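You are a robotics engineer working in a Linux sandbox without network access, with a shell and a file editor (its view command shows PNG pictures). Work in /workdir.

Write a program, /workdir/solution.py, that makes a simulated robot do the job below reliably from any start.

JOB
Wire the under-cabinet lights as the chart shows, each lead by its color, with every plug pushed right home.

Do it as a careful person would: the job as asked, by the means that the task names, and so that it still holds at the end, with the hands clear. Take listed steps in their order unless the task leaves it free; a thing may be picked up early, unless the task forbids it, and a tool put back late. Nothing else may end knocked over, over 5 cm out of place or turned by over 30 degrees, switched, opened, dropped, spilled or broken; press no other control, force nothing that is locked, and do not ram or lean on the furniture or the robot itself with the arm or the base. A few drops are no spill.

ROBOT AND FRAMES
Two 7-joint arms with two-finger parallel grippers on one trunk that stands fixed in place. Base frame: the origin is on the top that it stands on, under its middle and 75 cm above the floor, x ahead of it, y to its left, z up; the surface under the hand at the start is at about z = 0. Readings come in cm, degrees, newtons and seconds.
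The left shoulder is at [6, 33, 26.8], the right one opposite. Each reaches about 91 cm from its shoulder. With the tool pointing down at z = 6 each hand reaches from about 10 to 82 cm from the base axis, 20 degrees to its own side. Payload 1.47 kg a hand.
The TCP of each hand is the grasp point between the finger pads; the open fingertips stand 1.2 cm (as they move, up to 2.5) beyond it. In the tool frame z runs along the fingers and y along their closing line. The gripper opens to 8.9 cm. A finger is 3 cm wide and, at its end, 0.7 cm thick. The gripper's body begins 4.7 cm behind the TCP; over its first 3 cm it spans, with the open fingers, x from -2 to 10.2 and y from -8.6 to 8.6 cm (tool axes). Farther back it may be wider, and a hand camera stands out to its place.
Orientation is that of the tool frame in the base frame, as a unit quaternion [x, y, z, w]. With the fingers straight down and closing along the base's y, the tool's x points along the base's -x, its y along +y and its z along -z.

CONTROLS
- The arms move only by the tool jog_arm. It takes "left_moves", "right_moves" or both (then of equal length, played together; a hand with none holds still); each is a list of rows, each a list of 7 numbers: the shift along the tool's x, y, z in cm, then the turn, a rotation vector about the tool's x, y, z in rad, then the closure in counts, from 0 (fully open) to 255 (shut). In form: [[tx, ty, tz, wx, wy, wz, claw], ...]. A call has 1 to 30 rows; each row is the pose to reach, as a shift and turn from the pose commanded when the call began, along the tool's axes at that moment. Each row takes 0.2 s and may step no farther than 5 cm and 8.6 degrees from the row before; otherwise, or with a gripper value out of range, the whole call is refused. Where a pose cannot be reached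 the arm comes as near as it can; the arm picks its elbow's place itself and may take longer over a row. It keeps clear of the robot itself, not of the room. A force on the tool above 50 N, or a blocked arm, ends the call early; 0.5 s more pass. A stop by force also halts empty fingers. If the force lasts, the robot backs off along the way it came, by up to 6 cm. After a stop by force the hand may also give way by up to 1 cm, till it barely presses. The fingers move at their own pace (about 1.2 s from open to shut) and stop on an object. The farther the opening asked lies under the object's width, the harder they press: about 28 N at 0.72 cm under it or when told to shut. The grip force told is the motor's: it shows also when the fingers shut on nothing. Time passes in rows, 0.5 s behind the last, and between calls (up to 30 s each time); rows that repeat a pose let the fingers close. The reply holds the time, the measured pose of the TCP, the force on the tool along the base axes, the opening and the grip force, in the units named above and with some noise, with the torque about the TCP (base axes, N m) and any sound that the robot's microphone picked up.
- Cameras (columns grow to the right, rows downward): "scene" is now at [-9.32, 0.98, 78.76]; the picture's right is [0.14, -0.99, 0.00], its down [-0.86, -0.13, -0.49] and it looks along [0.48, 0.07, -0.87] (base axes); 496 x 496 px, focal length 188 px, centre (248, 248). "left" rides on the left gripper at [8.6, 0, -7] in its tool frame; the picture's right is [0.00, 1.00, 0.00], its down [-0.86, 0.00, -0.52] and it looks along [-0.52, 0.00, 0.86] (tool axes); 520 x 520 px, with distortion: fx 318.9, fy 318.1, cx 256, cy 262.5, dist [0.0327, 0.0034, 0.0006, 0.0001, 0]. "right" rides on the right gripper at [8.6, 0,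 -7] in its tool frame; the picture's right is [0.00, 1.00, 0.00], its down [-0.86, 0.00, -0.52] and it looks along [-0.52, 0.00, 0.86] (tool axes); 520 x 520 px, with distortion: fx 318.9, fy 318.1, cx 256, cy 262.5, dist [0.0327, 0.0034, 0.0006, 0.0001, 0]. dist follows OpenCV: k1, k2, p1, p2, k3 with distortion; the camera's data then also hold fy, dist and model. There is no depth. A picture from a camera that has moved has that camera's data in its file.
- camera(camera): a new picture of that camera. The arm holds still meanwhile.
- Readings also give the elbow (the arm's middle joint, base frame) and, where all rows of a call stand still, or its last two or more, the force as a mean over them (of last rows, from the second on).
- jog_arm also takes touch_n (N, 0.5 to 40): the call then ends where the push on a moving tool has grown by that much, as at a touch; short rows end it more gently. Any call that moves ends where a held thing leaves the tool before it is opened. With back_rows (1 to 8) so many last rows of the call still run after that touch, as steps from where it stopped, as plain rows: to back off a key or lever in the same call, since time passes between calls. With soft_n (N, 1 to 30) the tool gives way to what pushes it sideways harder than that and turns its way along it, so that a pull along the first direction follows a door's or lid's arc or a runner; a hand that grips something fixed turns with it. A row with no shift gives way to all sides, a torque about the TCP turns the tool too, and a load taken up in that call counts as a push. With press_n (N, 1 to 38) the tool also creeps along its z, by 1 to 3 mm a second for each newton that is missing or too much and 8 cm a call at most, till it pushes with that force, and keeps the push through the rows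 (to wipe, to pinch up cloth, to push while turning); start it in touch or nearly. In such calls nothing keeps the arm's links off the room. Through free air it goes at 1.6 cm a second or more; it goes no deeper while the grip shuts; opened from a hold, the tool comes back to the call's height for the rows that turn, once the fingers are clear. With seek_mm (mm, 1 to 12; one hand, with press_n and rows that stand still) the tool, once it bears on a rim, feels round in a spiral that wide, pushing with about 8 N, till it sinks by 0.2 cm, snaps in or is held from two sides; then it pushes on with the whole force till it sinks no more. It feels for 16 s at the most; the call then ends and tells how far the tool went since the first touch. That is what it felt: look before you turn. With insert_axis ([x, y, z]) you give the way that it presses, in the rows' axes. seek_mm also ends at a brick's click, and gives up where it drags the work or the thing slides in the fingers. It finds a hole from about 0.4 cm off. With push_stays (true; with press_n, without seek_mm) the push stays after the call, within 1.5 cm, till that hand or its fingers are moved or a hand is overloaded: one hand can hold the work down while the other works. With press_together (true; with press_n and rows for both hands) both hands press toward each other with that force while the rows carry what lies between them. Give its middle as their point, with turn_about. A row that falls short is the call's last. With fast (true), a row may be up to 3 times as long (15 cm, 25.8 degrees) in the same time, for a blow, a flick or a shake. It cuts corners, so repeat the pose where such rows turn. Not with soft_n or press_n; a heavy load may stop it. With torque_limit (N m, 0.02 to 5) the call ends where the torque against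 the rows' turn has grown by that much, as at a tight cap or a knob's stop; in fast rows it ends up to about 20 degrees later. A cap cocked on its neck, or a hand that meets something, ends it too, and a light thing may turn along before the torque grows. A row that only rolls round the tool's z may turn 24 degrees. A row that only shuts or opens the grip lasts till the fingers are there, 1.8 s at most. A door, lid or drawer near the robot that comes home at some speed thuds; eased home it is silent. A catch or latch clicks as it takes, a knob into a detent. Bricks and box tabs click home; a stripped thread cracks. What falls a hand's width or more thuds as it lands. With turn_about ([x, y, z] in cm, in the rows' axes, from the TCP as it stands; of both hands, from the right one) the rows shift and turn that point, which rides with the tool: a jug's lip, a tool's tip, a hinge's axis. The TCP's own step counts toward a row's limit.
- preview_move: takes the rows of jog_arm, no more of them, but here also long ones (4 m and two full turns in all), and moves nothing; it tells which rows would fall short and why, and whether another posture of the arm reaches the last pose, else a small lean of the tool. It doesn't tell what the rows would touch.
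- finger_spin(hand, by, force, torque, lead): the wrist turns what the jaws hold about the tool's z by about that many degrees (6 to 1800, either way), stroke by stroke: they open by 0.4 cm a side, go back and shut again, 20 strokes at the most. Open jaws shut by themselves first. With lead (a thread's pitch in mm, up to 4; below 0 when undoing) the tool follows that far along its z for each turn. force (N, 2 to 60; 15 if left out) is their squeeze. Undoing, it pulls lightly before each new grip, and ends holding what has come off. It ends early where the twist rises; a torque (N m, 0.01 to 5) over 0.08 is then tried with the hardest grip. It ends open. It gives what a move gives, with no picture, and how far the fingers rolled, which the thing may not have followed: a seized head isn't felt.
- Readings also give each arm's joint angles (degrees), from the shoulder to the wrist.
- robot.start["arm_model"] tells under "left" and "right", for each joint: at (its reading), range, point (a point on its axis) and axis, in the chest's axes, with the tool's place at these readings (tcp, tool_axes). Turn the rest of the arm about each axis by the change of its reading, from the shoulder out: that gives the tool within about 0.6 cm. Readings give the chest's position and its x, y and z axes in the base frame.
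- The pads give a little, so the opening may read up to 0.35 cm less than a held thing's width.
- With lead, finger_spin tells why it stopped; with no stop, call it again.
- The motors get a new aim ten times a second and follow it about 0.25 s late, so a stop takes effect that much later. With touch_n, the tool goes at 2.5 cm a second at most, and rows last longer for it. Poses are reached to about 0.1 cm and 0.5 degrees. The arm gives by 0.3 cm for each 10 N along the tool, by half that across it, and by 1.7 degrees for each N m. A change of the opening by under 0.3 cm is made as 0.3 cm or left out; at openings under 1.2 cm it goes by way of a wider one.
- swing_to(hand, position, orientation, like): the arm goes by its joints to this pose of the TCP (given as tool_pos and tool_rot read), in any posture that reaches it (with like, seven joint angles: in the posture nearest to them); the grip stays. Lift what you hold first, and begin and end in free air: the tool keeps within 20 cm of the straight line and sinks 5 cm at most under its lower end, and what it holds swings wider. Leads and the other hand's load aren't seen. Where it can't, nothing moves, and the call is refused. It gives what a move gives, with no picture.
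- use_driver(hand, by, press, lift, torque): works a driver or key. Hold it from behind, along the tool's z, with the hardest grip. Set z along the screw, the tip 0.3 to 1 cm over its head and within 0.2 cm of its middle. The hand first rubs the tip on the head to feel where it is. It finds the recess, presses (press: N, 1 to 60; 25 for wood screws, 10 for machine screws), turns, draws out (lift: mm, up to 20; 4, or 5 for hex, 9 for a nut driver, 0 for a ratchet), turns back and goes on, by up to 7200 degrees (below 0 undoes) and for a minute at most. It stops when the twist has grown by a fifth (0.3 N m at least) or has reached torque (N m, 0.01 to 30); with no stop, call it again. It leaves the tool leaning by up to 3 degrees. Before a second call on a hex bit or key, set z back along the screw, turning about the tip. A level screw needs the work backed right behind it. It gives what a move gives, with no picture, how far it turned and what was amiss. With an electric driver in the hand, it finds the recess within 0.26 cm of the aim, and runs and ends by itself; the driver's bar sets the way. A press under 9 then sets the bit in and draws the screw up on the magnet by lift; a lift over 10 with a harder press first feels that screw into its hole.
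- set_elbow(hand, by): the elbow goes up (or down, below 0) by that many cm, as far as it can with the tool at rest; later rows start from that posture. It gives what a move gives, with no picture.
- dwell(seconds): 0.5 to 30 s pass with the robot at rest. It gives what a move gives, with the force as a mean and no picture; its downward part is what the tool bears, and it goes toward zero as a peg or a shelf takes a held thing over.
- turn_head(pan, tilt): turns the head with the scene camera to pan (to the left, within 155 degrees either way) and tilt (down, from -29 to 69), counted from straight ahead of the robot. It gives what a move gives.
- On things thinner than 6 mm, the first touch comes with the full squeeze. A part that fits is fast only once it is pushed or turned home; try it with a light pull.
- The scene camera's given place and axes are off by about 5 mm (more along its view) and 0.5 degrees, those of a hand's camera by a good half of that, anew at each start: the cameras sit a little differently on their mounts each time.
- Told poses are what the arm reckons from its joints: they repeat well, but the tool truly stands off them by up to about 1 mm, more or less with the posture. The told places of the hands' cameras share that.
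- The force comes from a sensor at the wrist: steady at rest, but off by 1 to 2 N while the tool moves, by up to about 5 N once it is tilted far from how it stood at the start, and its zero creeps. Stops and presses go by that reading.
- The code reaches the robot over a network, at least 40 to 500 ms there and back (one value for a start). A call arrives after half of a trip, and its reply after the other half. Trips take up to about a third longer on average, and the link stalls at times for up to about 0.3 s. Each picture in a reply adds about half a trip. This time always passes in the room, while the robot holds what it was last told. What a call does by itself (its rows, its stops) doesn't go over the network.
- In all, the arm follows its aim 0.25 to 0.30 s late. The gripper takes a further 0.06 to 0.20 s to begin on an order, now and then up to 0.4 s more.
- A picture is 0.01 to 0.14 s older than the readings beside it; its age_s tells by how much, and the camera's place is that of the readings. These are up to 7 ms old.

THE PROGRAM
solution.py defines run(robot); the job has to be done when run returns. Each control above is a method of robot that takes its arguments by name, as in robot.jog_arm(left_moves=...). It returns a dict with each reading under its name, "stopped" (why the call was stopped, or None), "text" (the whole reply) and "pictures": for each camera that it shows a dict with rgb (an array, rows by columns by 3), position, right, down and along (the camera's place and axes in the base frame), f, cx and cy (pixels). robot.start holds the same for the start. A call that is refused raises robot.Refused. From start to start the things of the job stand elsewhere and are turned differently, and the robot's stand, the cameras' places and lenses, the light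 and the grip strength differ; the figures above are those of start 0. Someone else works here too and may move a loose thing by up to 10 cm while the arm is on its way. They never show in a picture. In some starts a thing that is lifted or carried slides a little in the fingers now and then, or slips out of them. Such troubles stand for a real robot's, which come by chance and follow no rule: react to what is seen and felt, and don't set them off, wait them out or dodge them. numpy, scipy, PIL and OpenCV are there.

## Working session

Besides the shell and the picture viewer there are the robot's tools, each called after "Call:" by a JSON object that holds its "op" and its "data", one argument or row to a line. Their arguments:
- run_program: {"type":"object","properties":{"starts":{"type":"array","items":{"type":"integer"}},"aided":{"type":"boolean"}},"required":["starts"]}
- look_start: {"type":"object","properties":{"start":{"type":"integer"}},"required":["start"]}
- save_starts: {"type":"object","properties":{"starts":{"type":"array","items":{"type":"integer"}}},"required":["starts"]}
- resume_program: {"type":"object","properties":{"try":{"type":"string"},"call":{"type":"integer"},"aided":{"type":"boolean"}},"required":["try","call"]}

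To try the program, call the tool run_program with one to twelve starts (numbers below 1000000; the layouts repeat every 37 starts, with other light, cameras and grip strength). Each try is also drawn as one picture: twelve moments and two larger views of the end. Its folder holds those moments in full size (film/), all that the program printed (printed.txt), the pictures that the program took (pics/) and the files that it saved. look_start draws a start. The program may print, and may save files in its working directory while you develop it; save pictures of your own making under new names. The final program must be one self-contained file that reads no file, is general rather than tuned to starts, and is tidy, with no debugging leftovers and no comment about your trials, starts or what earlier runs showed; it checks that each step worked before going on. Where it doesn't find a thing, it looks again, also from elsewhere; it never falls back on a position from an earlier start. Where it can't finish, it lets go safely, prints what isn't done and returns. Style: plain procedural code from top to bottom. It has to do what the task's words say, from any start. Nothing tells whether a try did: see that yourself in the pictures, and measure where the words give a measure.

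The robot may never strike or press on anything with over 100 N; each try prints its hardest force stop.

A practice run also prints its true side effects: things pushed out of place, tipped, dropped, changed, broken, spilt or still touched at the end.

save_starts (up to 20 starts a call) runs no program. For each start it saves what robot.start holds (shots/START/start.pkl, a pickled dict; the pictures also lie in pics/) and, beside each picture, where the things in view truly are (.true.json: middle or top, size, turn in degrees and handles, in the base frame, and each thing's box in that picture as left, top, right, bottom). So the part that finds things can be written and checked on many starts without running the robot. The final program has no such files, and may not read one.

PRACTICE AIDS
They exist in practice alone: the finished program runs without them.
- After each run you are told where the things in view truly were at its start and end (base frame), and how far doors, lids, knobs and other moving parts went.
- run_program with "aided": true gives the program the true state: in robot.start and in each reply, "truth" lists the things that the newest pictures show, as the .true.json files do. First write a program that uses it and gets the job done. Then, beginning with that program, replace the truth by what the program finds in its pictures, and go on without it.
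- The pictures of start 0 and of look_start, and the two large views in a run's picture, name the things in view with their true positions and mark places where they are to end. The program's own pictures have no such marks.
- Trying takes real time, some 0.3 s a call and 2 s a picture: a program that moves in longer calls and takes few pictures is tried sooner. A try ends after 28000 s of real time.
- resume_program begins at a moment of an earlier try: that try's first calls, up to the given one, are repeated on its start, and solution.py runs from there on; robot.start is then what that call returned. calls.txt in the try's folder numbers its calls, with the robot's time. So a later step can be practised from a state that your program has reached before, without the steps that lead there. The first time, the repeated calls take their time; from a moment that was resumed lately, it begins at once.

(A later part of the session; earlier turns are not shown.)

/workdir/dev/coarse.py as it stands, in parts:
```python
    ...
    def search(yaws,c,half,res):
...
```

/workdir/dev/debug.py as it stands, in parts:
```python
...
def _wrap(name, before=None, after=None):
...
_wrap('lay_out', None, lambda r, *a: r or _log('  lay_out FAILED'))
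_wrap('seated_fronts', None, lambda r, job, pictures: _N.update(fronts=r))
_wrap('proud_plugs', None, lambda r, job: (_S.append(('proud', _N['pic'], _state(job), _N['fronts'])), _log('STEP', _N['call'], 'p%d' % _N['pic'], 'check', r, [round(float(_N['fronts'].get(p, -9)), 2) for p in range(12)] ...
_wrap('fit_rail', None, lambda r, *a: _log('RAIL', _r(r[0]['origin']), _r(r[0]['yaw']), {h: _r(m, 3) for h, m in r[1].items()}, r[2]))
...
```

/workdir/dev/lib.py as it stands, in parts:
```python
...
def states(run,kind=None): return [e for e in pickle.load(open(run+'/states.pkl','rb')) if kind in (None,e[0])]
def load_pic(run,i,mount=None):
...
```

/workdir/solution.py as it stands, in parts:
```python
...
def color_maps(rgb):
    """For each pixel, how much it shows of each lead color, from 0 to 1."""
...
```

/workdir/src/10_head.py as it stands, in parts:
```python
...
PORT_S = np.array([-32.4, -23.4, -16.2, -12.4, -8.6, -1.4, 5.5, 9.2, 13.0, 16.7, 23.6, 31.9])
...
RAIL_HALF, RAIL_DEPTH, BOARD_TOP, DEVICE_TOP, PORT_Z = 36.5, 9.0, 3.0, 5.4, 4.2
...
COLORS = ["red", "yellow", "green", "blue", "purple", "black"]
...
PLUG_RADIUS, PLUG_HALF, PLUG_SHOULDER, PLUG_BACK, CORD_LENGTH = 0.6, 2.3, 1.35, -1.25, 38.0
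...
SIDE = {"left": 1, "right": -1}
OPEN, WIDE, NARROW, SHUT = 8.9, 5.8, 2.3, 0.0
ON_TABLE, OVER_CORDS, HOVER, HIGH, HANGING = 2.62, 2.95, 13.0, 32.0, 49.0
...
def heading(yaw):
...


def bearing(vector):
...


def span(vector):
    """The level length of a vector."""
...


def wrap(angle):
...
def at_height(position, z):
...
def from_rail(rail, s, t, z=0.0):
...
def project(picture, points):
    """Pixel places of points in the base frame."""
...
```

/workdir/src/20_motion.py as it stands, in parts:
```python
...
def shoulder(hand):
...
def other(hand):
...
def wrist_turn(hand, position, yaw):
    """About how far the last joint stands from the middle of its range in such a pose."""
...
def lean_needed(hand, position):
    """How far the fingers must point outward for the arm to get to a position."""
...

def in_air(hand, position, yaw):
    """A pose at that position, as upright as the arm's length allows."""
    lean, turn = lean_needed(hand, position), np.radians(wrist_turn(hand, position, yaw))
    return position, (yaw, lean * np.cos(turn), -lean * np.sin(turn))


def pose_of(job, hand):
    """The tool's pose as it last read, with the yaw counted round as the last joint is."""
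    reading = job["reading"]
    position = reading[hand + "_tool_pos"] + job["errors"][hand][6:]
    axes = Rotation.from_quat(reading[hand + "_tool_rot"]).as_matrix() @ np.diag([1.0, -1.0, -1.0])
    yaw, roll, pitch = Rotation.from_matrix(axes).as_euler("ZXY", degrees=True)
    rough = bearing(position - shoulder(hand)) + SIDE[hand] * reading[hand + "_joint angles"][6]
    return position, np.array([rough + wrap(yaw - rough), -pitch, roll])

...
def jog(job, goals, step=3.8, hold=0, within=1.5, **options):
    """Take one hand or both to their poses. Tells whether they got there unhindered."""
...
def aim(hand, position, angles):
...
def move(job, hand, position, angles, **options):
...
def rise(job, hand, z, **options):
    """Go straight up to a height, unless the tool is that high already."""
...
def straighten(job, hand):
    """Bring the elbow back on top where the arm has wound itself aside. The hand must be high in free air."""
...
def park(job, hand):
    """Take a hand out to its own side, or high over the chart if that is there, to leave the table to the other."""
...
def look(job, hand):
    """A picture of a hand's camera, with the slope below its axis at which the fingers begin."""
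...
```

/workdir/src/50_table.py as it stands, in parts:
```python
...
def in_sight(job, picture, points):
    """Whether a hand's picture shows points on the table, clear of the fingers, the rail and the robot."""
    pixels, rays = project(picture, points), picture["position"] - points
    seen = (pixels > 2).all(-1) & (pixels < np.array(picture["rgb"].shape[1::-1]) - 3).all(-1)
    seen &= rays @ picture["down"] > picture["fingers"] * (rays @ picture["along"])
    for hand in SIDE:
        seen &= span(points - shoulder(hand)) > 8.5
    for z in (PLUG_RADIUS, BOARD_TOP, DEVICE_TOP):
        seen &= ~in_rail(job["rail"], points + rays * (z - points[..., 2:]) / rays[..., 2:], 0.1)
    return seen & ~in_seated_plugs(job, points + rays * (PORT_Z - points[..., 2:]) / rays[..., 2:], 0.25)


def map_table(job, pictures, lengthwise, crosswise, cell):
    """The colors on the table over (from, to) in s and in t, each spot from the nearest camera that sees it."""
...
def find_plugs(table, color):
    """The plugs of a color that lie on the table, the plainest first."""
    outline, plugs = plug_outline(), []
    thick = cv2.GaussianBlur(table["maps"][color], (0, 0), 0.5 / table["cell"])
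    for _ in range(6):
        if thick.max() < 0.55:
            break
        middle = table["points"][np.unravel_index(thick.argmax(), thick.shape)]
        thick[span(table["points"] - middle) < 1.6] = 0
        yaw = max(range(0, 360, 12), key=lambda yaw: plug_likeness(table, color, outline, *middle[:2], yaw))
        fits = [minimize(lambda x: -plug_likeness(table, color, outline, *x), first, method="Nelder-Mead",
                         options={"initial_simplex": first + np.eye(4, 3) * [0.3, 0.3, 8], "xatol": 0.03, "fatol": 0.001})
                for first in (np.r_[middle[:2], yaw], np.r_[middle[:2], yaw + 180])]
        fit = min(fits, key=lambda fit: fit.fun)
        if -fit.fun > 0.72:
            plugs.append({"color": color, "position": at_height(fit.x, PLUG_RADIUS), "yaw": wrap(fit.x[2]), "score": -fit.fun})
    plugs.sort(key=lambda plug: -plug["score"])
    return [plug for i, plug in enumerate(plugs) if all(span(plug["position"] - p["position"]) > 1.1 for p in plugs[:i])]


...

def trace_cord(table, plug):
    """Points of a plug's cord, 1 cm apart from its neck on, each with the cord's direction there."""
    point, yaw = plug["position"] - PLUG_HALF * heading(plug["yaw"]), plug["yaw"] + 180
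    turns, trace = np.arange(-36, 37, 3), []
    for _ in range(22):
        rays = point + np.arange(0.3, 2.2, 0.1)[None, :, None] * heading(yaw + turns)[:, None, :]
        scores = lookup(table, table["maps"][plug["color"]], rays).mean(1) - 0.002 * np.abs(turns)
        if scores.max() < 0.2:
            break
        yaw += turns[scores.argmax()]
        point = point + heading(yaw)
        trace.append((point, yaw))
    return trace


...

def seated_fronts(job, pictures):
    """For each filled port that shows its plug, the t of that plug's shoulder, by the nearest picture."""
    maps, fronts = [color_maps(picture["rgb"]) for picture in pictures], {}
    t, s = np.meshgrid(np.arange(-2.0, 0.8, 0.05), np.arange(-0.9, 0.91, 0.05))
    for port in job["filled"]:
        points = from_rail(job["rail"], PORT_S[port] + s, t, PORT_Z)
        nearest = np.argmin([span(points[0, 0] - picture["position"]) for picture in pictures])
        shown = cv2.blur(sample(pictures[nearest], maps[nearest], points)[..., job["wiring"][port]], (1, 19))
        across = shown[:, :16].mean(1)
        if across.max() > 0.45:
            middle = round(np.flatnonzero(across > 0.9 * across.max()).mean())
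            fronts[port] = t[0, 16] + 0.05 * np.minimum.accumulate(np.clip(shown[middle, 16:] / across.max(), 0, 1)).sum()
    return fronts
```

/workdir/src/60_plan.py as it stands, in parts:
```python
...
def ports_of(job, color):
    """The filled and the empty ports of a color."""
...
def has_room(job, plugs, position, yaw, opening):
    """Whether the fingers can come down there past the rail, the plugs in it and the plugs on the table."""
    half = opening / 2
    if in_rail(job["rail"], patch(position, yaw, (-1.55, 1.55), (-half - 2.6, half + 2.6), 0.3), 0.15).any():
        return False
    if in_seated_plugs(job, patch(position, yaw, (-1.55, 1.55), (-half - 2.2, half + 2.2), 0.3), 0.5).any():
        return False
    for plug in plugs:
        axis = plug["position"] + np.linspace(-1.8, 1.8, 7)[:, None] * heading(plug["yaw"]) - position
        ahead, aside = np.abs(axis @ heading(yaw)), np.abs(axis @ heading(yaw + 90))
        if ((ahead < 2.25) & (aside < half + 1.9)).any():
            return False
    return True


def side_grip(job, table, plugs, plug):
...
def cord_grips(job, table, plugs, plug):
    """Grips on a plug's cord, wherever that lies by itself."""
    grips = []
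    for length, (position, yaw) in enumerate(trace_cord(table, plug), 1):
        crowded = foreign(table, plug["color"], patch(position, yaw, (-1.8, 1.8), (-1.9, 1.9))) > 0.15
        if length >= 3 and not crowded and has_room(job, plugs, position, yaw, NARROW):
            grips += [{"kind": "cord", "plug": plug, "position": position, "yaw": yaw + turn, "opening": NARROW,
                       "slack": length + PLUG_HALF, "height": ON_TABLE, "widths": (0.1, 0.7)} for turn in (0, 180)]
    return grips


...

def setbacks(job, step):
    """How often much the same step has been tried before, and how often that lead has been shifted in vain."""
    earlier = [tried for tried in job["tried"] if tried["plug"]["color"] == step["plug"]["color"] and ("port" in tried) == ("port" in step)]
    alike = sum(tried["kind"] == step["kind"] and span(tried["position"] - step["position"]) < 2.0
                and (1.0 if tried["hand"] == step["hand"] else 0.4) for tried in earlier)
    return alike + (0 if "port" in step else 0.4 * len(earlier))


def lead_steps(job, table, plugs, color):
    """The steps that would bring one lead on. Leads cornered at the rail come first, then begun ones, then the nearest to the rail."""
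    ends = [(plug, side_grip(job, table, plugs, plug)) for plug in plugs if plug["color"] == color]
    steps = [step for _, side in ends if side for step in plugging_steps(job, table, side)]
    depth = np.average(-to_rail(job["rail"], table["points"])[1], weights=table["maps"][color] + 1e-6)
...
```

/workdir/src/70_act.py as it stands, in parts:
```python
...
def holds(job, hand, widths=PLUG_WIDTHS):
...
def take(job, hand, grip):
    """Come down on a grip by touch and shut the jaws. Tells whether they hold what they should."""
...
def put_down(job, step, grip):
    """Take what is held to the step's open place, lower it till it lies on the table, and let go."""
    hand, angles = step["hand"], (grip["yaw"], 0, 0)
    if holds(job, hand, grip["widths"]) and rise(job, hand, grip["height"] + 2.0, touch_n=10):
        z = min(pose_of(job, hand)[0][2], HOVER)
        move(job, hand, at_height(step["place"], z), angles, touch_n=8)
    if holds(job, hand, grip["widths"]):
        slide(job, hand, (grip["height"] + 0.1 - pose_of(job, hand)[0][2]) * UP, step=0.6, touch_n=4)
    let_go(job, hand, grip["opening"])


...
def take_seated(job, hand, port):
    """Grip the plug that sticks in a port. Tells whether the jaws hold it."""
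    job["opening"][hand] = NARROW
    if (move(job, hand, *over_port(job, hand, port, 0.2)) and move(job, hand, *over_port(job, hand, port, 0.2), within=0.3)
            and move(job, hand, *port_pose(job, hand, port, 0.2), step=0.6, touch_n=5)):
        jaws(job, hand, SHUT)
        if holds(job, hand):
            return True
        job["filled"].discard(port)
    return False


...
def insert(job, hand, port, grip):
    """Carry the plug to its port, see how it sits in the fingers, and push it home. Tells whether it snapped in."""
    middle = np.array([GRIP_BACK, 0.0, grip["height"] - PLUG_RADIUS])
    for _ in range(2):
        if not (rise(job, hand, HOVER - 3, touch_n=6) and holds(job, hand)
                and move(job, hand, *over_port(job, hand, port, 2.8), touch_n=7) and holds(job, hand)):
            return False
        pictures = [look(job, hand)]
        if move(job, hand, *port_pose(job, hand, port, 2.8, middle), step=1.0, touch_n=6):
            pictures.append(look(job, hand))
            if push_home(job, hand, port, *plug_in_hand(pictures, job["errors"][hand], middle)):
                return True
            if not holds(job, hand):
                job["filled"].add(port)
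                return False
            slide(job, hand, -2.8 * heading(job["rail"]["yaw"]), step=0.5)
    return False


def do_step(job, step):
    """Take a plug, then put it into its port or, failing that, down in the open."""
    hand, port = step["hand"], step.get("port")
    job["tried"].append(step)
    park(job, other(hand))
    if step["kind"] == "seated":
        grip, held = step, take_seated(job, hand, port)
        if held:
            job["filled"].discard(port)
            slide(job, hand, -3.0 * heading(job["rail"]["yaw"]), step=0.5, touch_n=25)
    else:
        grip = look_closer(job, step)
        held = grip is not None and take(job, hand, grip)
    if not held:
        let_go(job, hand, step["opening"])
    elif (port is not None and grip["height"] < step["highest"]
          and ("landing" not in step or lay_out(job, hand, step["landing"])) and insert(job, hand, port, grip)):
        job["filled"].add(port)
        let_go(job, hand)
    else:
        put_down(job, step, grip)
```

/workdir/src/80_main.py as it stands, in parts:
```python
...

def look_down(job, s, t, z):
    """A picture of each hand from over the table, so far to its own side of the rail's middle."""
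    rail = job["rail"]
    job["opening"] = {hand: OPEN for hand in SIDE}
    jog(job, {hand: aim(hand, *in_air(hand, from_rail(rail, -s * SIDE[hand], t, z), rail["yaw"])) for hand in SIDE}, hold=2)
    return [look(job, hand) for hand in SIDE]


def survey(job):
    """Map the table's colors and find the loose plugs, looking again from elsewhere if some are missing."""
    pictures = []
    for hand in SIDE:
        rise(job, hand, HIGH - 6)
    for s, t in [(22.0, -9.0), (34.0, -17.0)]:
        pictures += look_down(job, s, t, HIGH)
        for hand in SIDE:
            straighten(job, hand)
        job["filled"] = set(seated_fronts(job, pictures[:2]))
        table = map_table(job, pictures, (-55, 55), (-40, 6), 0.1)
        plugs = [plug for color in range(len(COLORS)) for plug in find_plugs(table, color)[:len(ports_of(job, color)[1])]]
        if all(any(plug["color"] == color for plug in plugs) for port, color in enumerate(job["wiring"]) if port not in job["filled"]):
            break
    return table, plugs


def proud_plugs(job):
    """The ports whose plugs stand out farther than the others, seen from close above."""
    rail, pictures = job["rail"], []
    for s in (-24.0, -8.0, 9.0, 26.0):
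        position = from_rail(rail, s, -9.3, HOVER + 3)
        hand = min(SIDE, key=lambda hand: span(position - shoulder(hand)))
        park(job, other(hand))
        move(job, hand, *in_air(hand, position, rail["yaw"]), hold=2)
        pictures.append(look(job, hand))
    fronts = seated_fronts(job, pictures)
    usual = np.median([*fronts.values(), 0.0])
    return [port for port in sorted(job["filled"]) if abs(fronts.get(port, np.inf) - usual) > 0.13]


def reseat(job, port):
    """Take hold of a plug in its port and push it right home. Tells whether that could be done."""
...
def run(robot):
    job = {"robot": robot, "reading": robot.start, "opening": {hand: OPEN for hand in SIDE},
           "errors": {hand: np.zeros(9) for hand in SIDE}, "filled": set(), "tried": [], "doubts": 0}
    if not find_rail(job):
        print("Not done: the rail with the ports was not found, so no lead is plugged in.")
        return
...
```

```bash
cd /workdir; cat > dev/ed.py <<'E'
def sub(p,a,b):
    p='/workdir/'+p; s=open(p).read(); assert s.count(a)==1,(p,a,s.count(a)); open(p,'w').write(s.replace(a,b))
def func(p,name,new):
    import re
    p='/workdir/'+p; s=open(p).read(); a=s.index('def '+name+'('); m=re.search(r'\n\n\n(?=\S)',s[a:]); b=a+m.start()+1 if m else len(s)
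    if not new.strip(): open(p,'w').write(s[:a]+s[b+2:]); return
    open(p,'w').write(s[:a]+new.strip('\n')+'\n'+s[b:])
E
python3 - <<'E'
exec(open('/workdir/dev/ed.py').read())
func('src/20_motion.py','in_air','''
def in_air(hand, position, yaw):
    """A pose at that position, as upright as the arm's length allows."""
    lean, turn = lean_needed(hand, position), np.radians(wrist_turn(hand, position, yaw))
    return position, (yaw, lean * np.cos(turn), -lean * np.sin(turn))


def pointing_at(hand, spot, z, yaw):
    """A pose at that height whose fingers point at a spot on the table, as upright as the arm's length allows."""
    for lean in range(46):
        position = at_height(spot, z) - z * np.tan(np.radians(lean)) * heading(bearing(spot - shoulder(hand)))
        if lean_needed(hand, position) <= lean:
            return in_air(hand, position, yaw)
''')
func('src/50_table.py','seated_fronts','''
def seated_fronts(job, picture):
    """For each plugged port in the picture, the t of its plug's shoulder, or minus infinity if no plug shows there."""
    maps, fronts = color_maps(picture["rgb"]), {}
    t, s = np.meshgrid(np.arange(-2.0, 0.8, 0.05), np.arange(-0.9, 0.91, 0.05))
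    for port in job["plugged"]:
        points = from_rail(job["rail"], PORT_S[port] + s, t, PORT_Z)
        if in_frame(picture, points).all():
            shown = cv2.blur(sample(picture, maps, points)[..., job["wiring"][port]], (1, 19))
            body = shown[:, :16].mean(1)
            profile = shown[round(np.flatnonzero(body >= 0.9 * body.max()).mean()), 16:] / max(body.max(), 0.01)
            fronts[port] = t[0, 16] + 0.05 * np.minimum.accumulate(np.clip(profile, 0, 1)).sum() if body.max() > 0.45 else -np.inf
    return fronts
''')
func('src/10_head.py','sample','''
def in_frame(picture, points):
    pixels = project(picture, points)
    return (pixels > 2).all(-1) & (pixels < np.array(picture["rgb"].shape[1::-1]) - 3).all(-1)


def sample(picture, image, points):
    """The values of an image at a grid of points in the base frame; zero outside the picture."""
    return cv2.remap(image, project(picture, points).astype(np.float32), None, cv2.INTER_LINEAR)
''')
sub('src/50_table.py','''    pixels, rays = project(picture, points), picture["position"] - points
    seen = (pixels > 2).all(-1) & (pixels < np.array(picture["rgb"].shape[1::-1]) - 3).all(-1)
    seen &= rays @ picture["down"] > picture["fingers"] * (rays @ picture["along"])
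''','''    rays = picture["position"] - points
    seen = in_frame(picture, points) & (rays @ picture["down"] > picture["fingers"] * (rays @ picture["along"]))
''')
sub('src/50_table.py','''        fit = min(fits, key=lambda fit: fit.fun)
        if -fit.fun > 0.72:
            plugs.append({"color": color, "position": at_height(fit.x, PLUG_RADIUS), "yaw": wrap(fit.x[2]), "score": -fit.fun})
''','''        ways = [{"color": color, "position": at_height(fit.x, PLUG_RADIUS), "yaw": wrap(fit.x[2]), "score": -fit.fun} for fit in fits]
        plug = max(ways, key=lambda way: way["score"] + 0.025 * len(trace_cord(table, way, 4)))
        if plug["score"] > 0.72:
            plugs.append(plug)
''')
sub('src/50_table.py','def trace_cord(table, plug):','def trace_cord(table, plug, length):')
sub('src/50_table.py','for _ in range(22):','for _ in range(length):')
sub('src/60_plan.py','trace_cord(table, plug), 1','trace_cord(table, plug, 22), 1')
sub('src/60_plan.py','(0.1, 0.7)','(0.05, 0.7)')
func('src/60_plan.py','setbacks','''
def setbacks(job, step):
    """How often much the same step has been tried before, and how often that lead has been shifted in vain."""
    count = 0.0
    for tried in job["tried"]:
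        if tried["plug"]["color"] == step["plug"]["color"]:
            count += 0.4 * ("port" not in tried and "port" not in step)
            if tried["kind"] == step["kind"] and span(tried["position"] - step["position"]) < 2.0:
                same = ("port" in tried) == ("port" in step)
                count += 1.5 if "blocked" in tried else same * (1.0 if tried["hand"] == step["hand"] else 0.4)
    return count
''')
p='src/70_act.py'
sub(p,'''    if holds(job, hand, grip["widths"]) and rise(job, hand, grip["height"] + 2.0, touch_n=10):
        z = min(pose_of(job, hand)[0][2], HOVER)
        move(job, hand, at_height(step["place"], z), angles, touch_n=8)
''','''    z = HOVER - 3 if job["filled"] else grip["height"] + 2
    if holds(job, hand, grip["widths"]) and rise(job, hand, z, touch_n=8):
        move(job, hand, at_height(step["place"], z), angles, touch_n=7)
''')
sub(p,'''"""Take what is held to the step's open place, lower it till it lies on the table, and let go."""''','''"""Take what is held to the step's open place, above the loops of plugged leads, lower it onto the table and let go."""''')
sub(p,'''            return True
        job["filled"].discard(port)
''','''            return True
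        job["plugged"].discard(port)
''')
sub(p,'''                job["filled"].add(port)
                return False''','''                job["plugged"].add(port)
                return False''')
sub(p,'''            job["filled"].discard(port)
            slide''','''            job["plugged"].discard(port)
            slide''')
sub(p,'''        job["filled"].add(port)
        let_go''','''        job["plugged"].add(port)
        let_go''')
sub(p,'''        held = grip is not None and take(job, hand, grip)
    if not held:
''','''        held = grip is not None and take(job, hand, grip)
    if not held:
        step["blocked"] = True
''')
p='src/80_main.py'
func(p,'look_down','''
def look_down(job, s, t):
    """A picture of each hand from high over the table, so far to its own side of the rail's middle."""
    rail = job["rail"]
    job["opening"] = {hand: OPEN for hand in SIDE}
    jog(job, {hand: aim(hand, *pointing_at(hand, from_rail(rail, -s * SIDE[hand], t), HIGH, rail["yaw"])) for hand in SIDE}, hold=2)
    pictures = [look(job, hand) for hand in SIDE]
    for hand in SIDE:
        straighten(job, hand)
    return pictures
''')
func(p,'survey','''
def survey(job):
    """See which ports are filled, map the table's colors and find the loose plugs; look again if something is amiss."""
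    before, pictures, fronts = job["filled"], [], []
    for hand in SIDE:
        rise(job, hand, HIGH - 6)
    for s, t in [(20.0, -9.0), (34.0, -13.0), (14.0, -11.0)]:
        pictures += look_down(job, s, t)
        fronts += [seated_fronts(job, picture) for picture in pictures[-2:]]
        job["filled"] = {port for port in job["plugged"] if max((seen[port] for seen in fronts if port in seen), default=0) > -1}
        table = map_table(job, pictures, (-55, 55), (-40, 6), 0.1)
        plugs = [plug for color in range(len(COLORS)) for plug in find_plugs(table, color)[:len(ports_of(job, color)[1])]]
        wanted = {color for port, color in enumerate(job["wiring"]) if port not in job["filled"]}
        if wanted == {plug["color"] for plug in plugs} and before & job["plugged"] <= job["filled"]:
            break
    return table, plugs
''')
func(p,'proud_plugs','''
def proud_plugs(job):
    """The ports whose plugs stand out beyond their neighbours, seen from close above, or are too dark to tell."""
    rail, gaps = job["rail"], {port: [] for port in job["plugged"]}
    for s in (-22.0, -8.0, 9.0, 24.0):
        spot = from_rail(rail, s, -9.3)
        hand = min(SIDE, key=lambda hand: span(spot - shoulder(hand)))
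        park(job, other(hand))
        move(job, hand, *pointing_at(hand, spot, HOVER + 3, rail["yaw"]), hold=2)
        fronts = {port: max(front, -1.0) for port, front in seated_fronts(job, look(job, hand)).items()
                  if COLORS[job["wiring"][port]] != "black"}
        for port, front in fronts.items():
            gaps[port].append(max(np.percentile([*fronts.values()], 75), -0.15) - front)
    return [port for port in sorted(job["filled"]) if np.mean(gaps[port] or 1.0) > 0.08]
''')
sub(p,'"filled": set(),','"plugged": set(), "filled": set(),')
p='dev/debug.py'
sub(p,"_wrap('seated_fronts', None, lambda r, job, pictures: _N.update(fronts=r))","_wrap('seated_fronts', None, lambda r, job, picture: _N.update(fronts=_N.get('fronts', [])[-3:] + [r]))")
sub(p,"[round(float(_N['fronts'].get(p, -9)), 2) for p in range(12)]","[[round(float(max(f[p], -9)) * 100) for p in sorted(f) if p not in (1, 3)] for f in _N['fronts']]")
E
sed -i 's/; done$/; done | sed "s\/ land \/ L\/; s\/landed\/@\/; s\/ 1\\.2[0-9]* \/ \/"/' dev/sl.sh; cat > dev/t_o.py <<'E'
exec(open('dev/lib.py').read())
run='runs/014_start9'; e=[e for e in states(run,'survey') if e[1]==103][0]; job=e[2]
table=map_table(job,[load_pic(run,103-i,job['errors']) for i in range(2)],(-55,55),(-40,6),.1); print(find_plugs(table,5))
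job['plugged']=job['filled']; print(seated_fronts(job,load_pic(run,103,job['errors'])))
print(pointing_at('left',np.array([71.,1.5,0]),32,-90))
E
python3 dev/t_o.py; cat src/*.py dev/debug.py > solution.py; bash dev/sl.sh runs/014_start25 runs/014_start31 | grep -v "OK$\|OK | @"
```

```text
[{'color': 5, 'position': array([19.531, 37.456,  0.6  ]), 'yaw': np.float64(106.62151592667146), 'score': np.float64(0.895542770367813)}, {'color': 5, 'position': array([33.801, -1.921,  0.6  ]), 'yaw': np.float64(-80.96298362648042), 'score': np.float64(0.785073726871328)}]
{6: np.float64(0.1300226926803596), 7: np.float64(0.09871332645416331), 8: np.float64(0.13931326866149973), 9: np.float64(0.03410952091217112), 10: np.float64(0.05328636169433665), 11: np.float64(0.017552781105042214)}
(array([65.402,  4.213, 32.   ]), (-90, np.float64(4.37007598148061), np.float64(9.017617104642527)))
== runs/014_start25
29 p14 purple ends r [40,-36] 0 -> [32,-39] |T 2.73 4.51 | STOP 38 (right hand): the held thing left the tool;
92 p26 purple side r [34,-1] 57 -> 9 |T 2.91 | down [32,-22]
109 p29 purple side r [32,-22] 34 -> 9 |T 3.0 | down [31,-26]
349 p81 yellow side l [23,1] -133 -> 0 L[21,-2] |T 2.91 | down [19,-5]
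423 p98 check [1] [0.07,0.2,0.08,0.09,0.08,0.09,0.07,0.07,0.07,0.06,0.06,0.06] | seated 1 | shove 0.07
449 p104 check [] [0.04,0.06,0.09,0.1,0.1,0.09,0.08,0.07,0.08,0.08,0.05,0.06]
== runs/014_start31
54 p19 blue side r [28,3] 63 -> 8 |T 2.97 | down [23,-11]
136 p37 green side r [26,-1] 126 -> 7 L[30,21] |T 2.93 | down [32,1]
288 p70 black cord r [19,-10] 83 -> [18,-4] |T 2.61 0.32 
362 p87 check [] [0.15,0.09,0.2,0.16,0.16,0.19,0.1,0.1,0.11,0.12,0.07,0.05]
```

```bash
cd /workdir && ls && wc -l src/*.py dev/debug.py && cat src/10_head.py src/20_motion.py
```

```text
dev
old
pics
runs
shots
solution.py
src
start0
  122 src/10_head.py
  145 src/20_motion.py
   38 src/30_rail.py
   74 src/35_ports.py
   39 src/40_colors.py
  147 src/50_table.py
  228 src/60_plan.py
  161 src/70_act.py
  144 src/80_main.py
   78 dev/debug.py
 1176 total
"""Wire the under-cabinet lights as the chart shows.

Lengths are in cm and angles in degrees. The rail frame has s along the rail (to the right,
seen from the front), t into the rail and z up, from the foot of the middle of its front.
A tool pose is (position, (yaw, pitch, roll)): with all angles zero the fingers point down,
close along the base's y, and the hand camera stands on the side of the base's +x.
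A plug is held pointing along the yaw, so its tip is under the camera.
"""
import cv2
import numpy as np
from scipy.optimize import least_squares, minimize
from scipy.spatial.transform import Rotation

# The rail: its ports from left to right, and its devices (from s, to s, depth, grey level).
PORT_S = np.array([-32.4, -23.4, -16.2, -12.4, -8.6, -1.4, 5.5, 9.2, 13.0, 16.7, 23.6, 31.9])
PORT_NAMES = ["sensor OUT", "driver OUT", "dimmer AUX", "dimmer IN", "dimmer OUT", "light A",
              "splitter IN", "splitter 1", "splitter 2", "splitter 3", "light B", "light C"]
DEVICES = [(-34.8, -30.1, 5.0, 222), (-28.7, -20.0, 5.0, 56), (-18.2, -6.6, 5.0, 222), (-3.2, 0.4, 2.6, 222),
           (3.7, 18.6, 5.0, 113), (21.8, 25.4, 2.6, 222), (30.1, 33.7, 2.6, 222)]
RAIL_HALF, RAIL_DEPTH, BOARD_TOP, DEVICE_TOP, PORT_Z = 36.5, 9.0, 3.0, 5.4, 4.2

# The leads: their colors, how these show against white, and a plug's measures from its middle.
COLORS = ["red", "yellow", "green", "blue", "purple", "black"]
TONES = np.array([[0.89, 0.35, 0.36], [1.09, 0.94, 0.32], [0.31, 0.67, 0.44], [0.30, 0.49, 0.96], [0.56, 0.38, 0.85]])
PLUG_RADIUS, PLUG_HALF, PLUG_SHOULDER, PLUG_BACK, CORD_LENGTH = 0.6, 2.3, 1.35, -1.25, 38.0

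# The hands: openings, heights of the TCP, and how far behind its middle a plug is gripped.
SIDE = {"left": 1, "right": -1}
OPEN, WIDE, NARROW, SHUT = 8.9, 5.8, 2.3, 0.0
ON_TABLE, OVER_CORDS, HOVER, HIGH, HANGING = 2.62, 2.95, 13.0, 32.0, 49.0
GRIP_BACK = 0.75
IN_HAND, PLUG_WIDTHS = np.array([GRIP_BACK, 0.0, ON_TABLE - PLUG_RADIUS]), (1.05, 1.4)
LAID_OUT = 36.0
UP = np.array([0.0, 0.0, 1.0])

# In the tool frame: the hand camera with its right, down and along, and the outer corner of an open finger.
CAMERA_PLACE = np.array([8.6, 0.0, -7.0])
CAMERA_AXES = np.array([[0.0, 1.0, 0.0], [-0.856, 0.0, -0.517], [-0.517, 0.0, 0.856]])
FINGER_CORNER = np.array([1.5, 5.19, 1.03])


# ---------------------------------------------------------------- geometry

def heading(yaw):
    return np.stack([np.cos(np.radians(yaw)), np.sin(np.radians(yaw)), np.zeros(np.shape(yaw))], -1)


def bearing(vector):
    return np.degrees(np.arctan2(vector[..., 1], vector[..., 0]))


def span(vector):
    """The level length of a vector."""
    return np.hypot(vector[..., 0], vector[..., 1])


def wrap(angle):
    return (angle + 180.0) % 360.0 - 180.0


def at_height(position, z):
    return np.array([position[0], position[1], z])


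def patch(position, yaw, ahead, aside, cell=0.1):
    """A level grid of points around a position, over (from, to) along the yaw and across it."""
    u, v = np.meshgrid(*[np.linspace(a, b, round((b - a) / cell) + 1) for a, b in (ahead, aside)])
    return position + u[..., None] * heading(yaw) + v[..., None] * heading(yaw + 90)


def tool_axes(angles):
    yaw, pitch, roll = angles
    return Rotation.from_euler("ZXY", [yaw, roll, -pitch], degrees=True).as_matrix() @ np.diag([1.0, -1.0, -1.0])


def rail_axes(rail):
    return np.array([heading(rail["yaw"] - 90), heading(rail["yaw"]), UP])


def from_rail(rail, s, t, z=0.0):
    return rail["origin"] + np.stack(np.broadcast_arrays(s, t, z), -1) @ rail_axes(rail)


def to_rail(rail, points):
    return np.moveaxis((points - rail["origin"]) @ rail_axes(rail).T, -1, 0)


def project(picture, points):
    """Pixel places of points in the base frame."""
    rays = np.asarray(points, float) - picture["position"]
    depth = np.maximum(rays @ picture["along"], 1e-3)
    x = np.clip(rays @ picture["right"] / depth, -3, 3)
    y = np.clip(rays @ picture["down"] / depth, -3, 3)
    k1, k2, p1, p2, k3 = picture.get("dist", np.zeros(5))
    r2 = x * x + y * y
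    gain = 1 + r2 * (k1 + r2 * (k2 + r2 * k3))
    u = x * gain + 2 * p1 * x * y + p2 * (r2 + 2 * x * x)
    v = y * gain + 2 * p2 * x * y + p1 * (r2 + 2 * y * y)
    return np.stack([picture["f"] * u + picture["cx"], picture.get("fy", picture["f"]) * v + picture["cy"]], -1)


def in_frame(picture, points):
    pixels = project(picture, points)
    return (pixels > 2).all(-1) & (pixels < np.array(picture["rgb"].shape[1::-1]) - 3).all(-1)


def sample(picture, image, points):
    """The values of an image at a grid of points in the base frame; zero outside the picture."""
    return cv2.remap(image, project(picture, points).astype(np.float32), None, cv2.INTER_LINEAR)


def in_tool_frame(picture, errors):
    """A hand's picture with its camera's place and axes in the tool frame, given that hand's errors."""
    right, down, along = Rotation.from_rotvec(errors[3:6]).as_matrix().T @ CAMERA_AXES
    return dict(picture, position=CAMERA_PLACE + errors[:3] @ CAMERA_AXES, right=right, down=down, along=along)


def in_base_frame(picture, errors):
    """The same in the base frame, by the tool's pose as it read when the picture was taken."""
    camera, (position, axes) = in_tool_frame(picture, errors), picture["tool"]
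    return dict(camera, position=position + errors[6:] + axes @ camera["position"],
                **{name: axes @ camera[name] for name in ("right", "down", "along")})


# ---------------------------------------------------------------- moving

def shoulder(hand):
    return np.array([6.0, 33.0 * SIDE[hand], 0.0])


def other(hand):
    return "right" if hand == "left" else "left"


def wrist_turn(hand, position, yaw):
    """About how far the last joint stands from the middle of its range in such a pose."""
    return wrap(yaw - bearing(position - shoulder(hand)))


def wound(hand, position, yaw):
    """The yaw, counted round as the last joint has to turn for it."""
    return bearing(position - shoulder(hand)) + wrist_turn(hand, position, yaw)


def lean_needed(hand, position):
    """How far the fingers must point outward for the arm to get to a position."""
    upright = np.interp(position[2], [HOVER, HIGH, HANGING], [68.0, 61.0, 48.0])
    return np.clip(2 * (span(position - shoulder(hand)) - upright), 0, 45)


def in_air(hand, position, yaw):
    """A pose at that position, as upright as the arm's length allows."""
    lean, turn = lean_needed(hand, position), np.radians(wrist_turn(hand, position, yaw))
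    return position, (yaw, lean * np.cos(turn), -lean * np.sin(turn))


def pointing_at(hand, spot, z, yaw):
    """A pose at that height whose fingers point at a spot on the table, as upright as the arm's length allows."""
    for lean in range(46):
        position = at_height(spot, z) - z * np.tan(np.radians(lean)) * heading(bearing(spot - shoulder(hand)))
        if lean_needed(hand, position) <= lean:
            return in_air(hand, position, yaw)


def pose_of(job, hand):
    """The tool's pose as it last read, with the yaw counted round as the last joint is."""
    reading = job["reading"]
    position = reading[hand + "_tool_pos"] + job["errors"][hand][6:]
    axes = Rotation.from_quat(reading[hand + "_tool_rot"]).as_matrix() @ np.diag([1.0, -1.0, -1.0])
    yaw, roll, pitch = Rotation.from_matrix(axes).as_euler("ZXY", degrees=True)
    rough = bearing(position - shoulder(hand)) + SIDE[hand] * reading[hand + "_joint angles"][6]
    return position, np.array([rough + wrap(yaw - rough), -pitch, roll])


def row(start, pose, opening):
    axes = tool_axes(start[1])
    turn = Rotation.from_matrix(axes.T @ tool_axes(pose[1])).as_rotvec()
    claw = {OPEN: 0, SHUT: 255}.get(opening, 250 - 27.9 * opening)
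    return [float(x) for x in (*(axes.T @ (pose[0] - start[0])), *turn, claw)]


def between(hand, start, goal, share):
    """A pose on the straight way, bent round the shoulder where it would pass close under it."""
    position = start[0] + share * (goal[0] - start[0])
    outward = (position - shoulder(hand)) * [1, 1, 0]
    least = min(span(start[0] - shoulder(hand)), span(goal[0] - shoulder(hand)), 32.0)
    return position + outward * max(least / span(outward) - 1, 0), start[1] + share * (goal[1] - start[1])


def jog(job, goals, step=3.8, hold=0, within=1.5, **options):
    """Take one hand or both to their poses. Tells whether they got there unhindered."""
    for _ in range(4):
        starts = {hand: pose_of(job, hand) for hand in goals}
        count = np.ceil(max(max(np.linalg.norm(goals[hand][0] - starts[hand][0]) / step,
                                np.abs(goals[hand][1] - starts[hand][1]).sum() / 8.3, 1) for hand in goals))
        shares = np.minimum(np.arange(1, count + hold + 1) / count, 1)[:30]
        ways = {hand: [between(hand, starts[hand], goals[hand], share) for share in shares] for hand in goals}
        moves = {hand + "_moves": [row(starts[hand], pose, job["opening"][hand]) for pose in ways[hand]] for hand in goals}
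        try:
            job["reading"] = job["robot"].jog_arm(**moves, **options)
        except job["robot"].Refused:
            return False
        if job["reading"]["stopped"]:
            return False
        if shares[-1] == 1:
            break
    misses = [np.subtract(pose_of(job, hand), goals[hand]) for hand in goals]
    return all(np.linalg.norm(shift) < within and np.abs(wrap(turn)).max() < 2 + within for shift, turn in misses)


def aim(hand, position, angles):
    return np.array(position, float), np.array([wound(hand, position, angles[0]), *angles[1:]])


def move(job, hand, position, angles, **options):
    return jog(job, {hand: aim(hand, position, angles)}, **options)


def slide(job, hand, shift, **options):
    """Shift the tool without turning it."""
    position, angles = pose_of(job, hand)
    return jog(job, {hand: (position + shift, angles)}, **options)


def rise(job, hand, z, **options):
    """Go straight up to a height, unless the tool is that high already."""
    position, angles = pose_of(job, hand)
    return position[2] > z - 0.5 or jog(job, {hand: (at_height(position, z), angles)}, **options)


def jaws(job, hand, opening):
    """Open or shut the jaws where they are."""
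    job["opening"][hand] = opening
    slide(job, hand, 0.0, hold=2)


def straighten(job, hand):
    """Bring the elbow back on top where the arm has wound itself aside. The hand must be high in free air."""
    reading, (position, angles) = job["reading"], pose_of(job, hand)
    like = [-SIDE[hand] * bearing(position - shoulder(hand)), -20, 0, 120, 0, 80, SIDE[hand] * wrist_turn(hand, position, angles[0])]
    if max(abs(reading[hand + "_joint angles"][i] - like[i]) for i in (0, 2, 4)) > 30:
        try:
            job["reading"] = job["robot"].swing_to(hand=hand, position=reading[hand + "_tool_pos"],
                                                   orientation=reading[hand + "_tool_rot"], like=[float(x) for x in like])
        except job["robot"].Refused:
            pass


def park(job, hand):
    """Take a hand out to its own side, or high over the chart if that is there, to leave the table to the other."""
    behind = to_rail(job["rail"], shoulder(hand))[1] > 0
    turn, z = (5, HIGH + 10) if behind else (45, HIGH)
    rise(job, hand, HIGH)
    return move(job, hand, at_height(shoulder(hand) + 38 * heading(turn * SIDE[hand]), z), (20 * SIDE[hand], 0, 0))


def look(job, hand):
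    """A picture of a hand's camera, with the slope below its axis at which the fingers begin."""
    picture, reading = job["robot"].camera(camera=hand)["pictures"][hand], job["reading"]
    tool = np.array(reading[hand + "_tool_pos"]), Rotation.from_quat(reading[hand + "_tool_rot"]).as_matrix()
    return in_base_frame(dict(picture, tool=tool, fingers=0.16 if job["opening"][hand] == OPEN else 0.09), job["errors"][hand])


def viewing_pose(target, angles, distance, below):
    """The pose in which the hand camera has the target at that distance, so far below its axis."""
    sight = np.cos(np.radians(below)) * CAMERA_AXES[2] + np.sin(np.radians(below)) * CAMERA_AXES[1]
    return target - tool_axes(angles) @ (CAMERA_PLACE + distance * sight), angles
```

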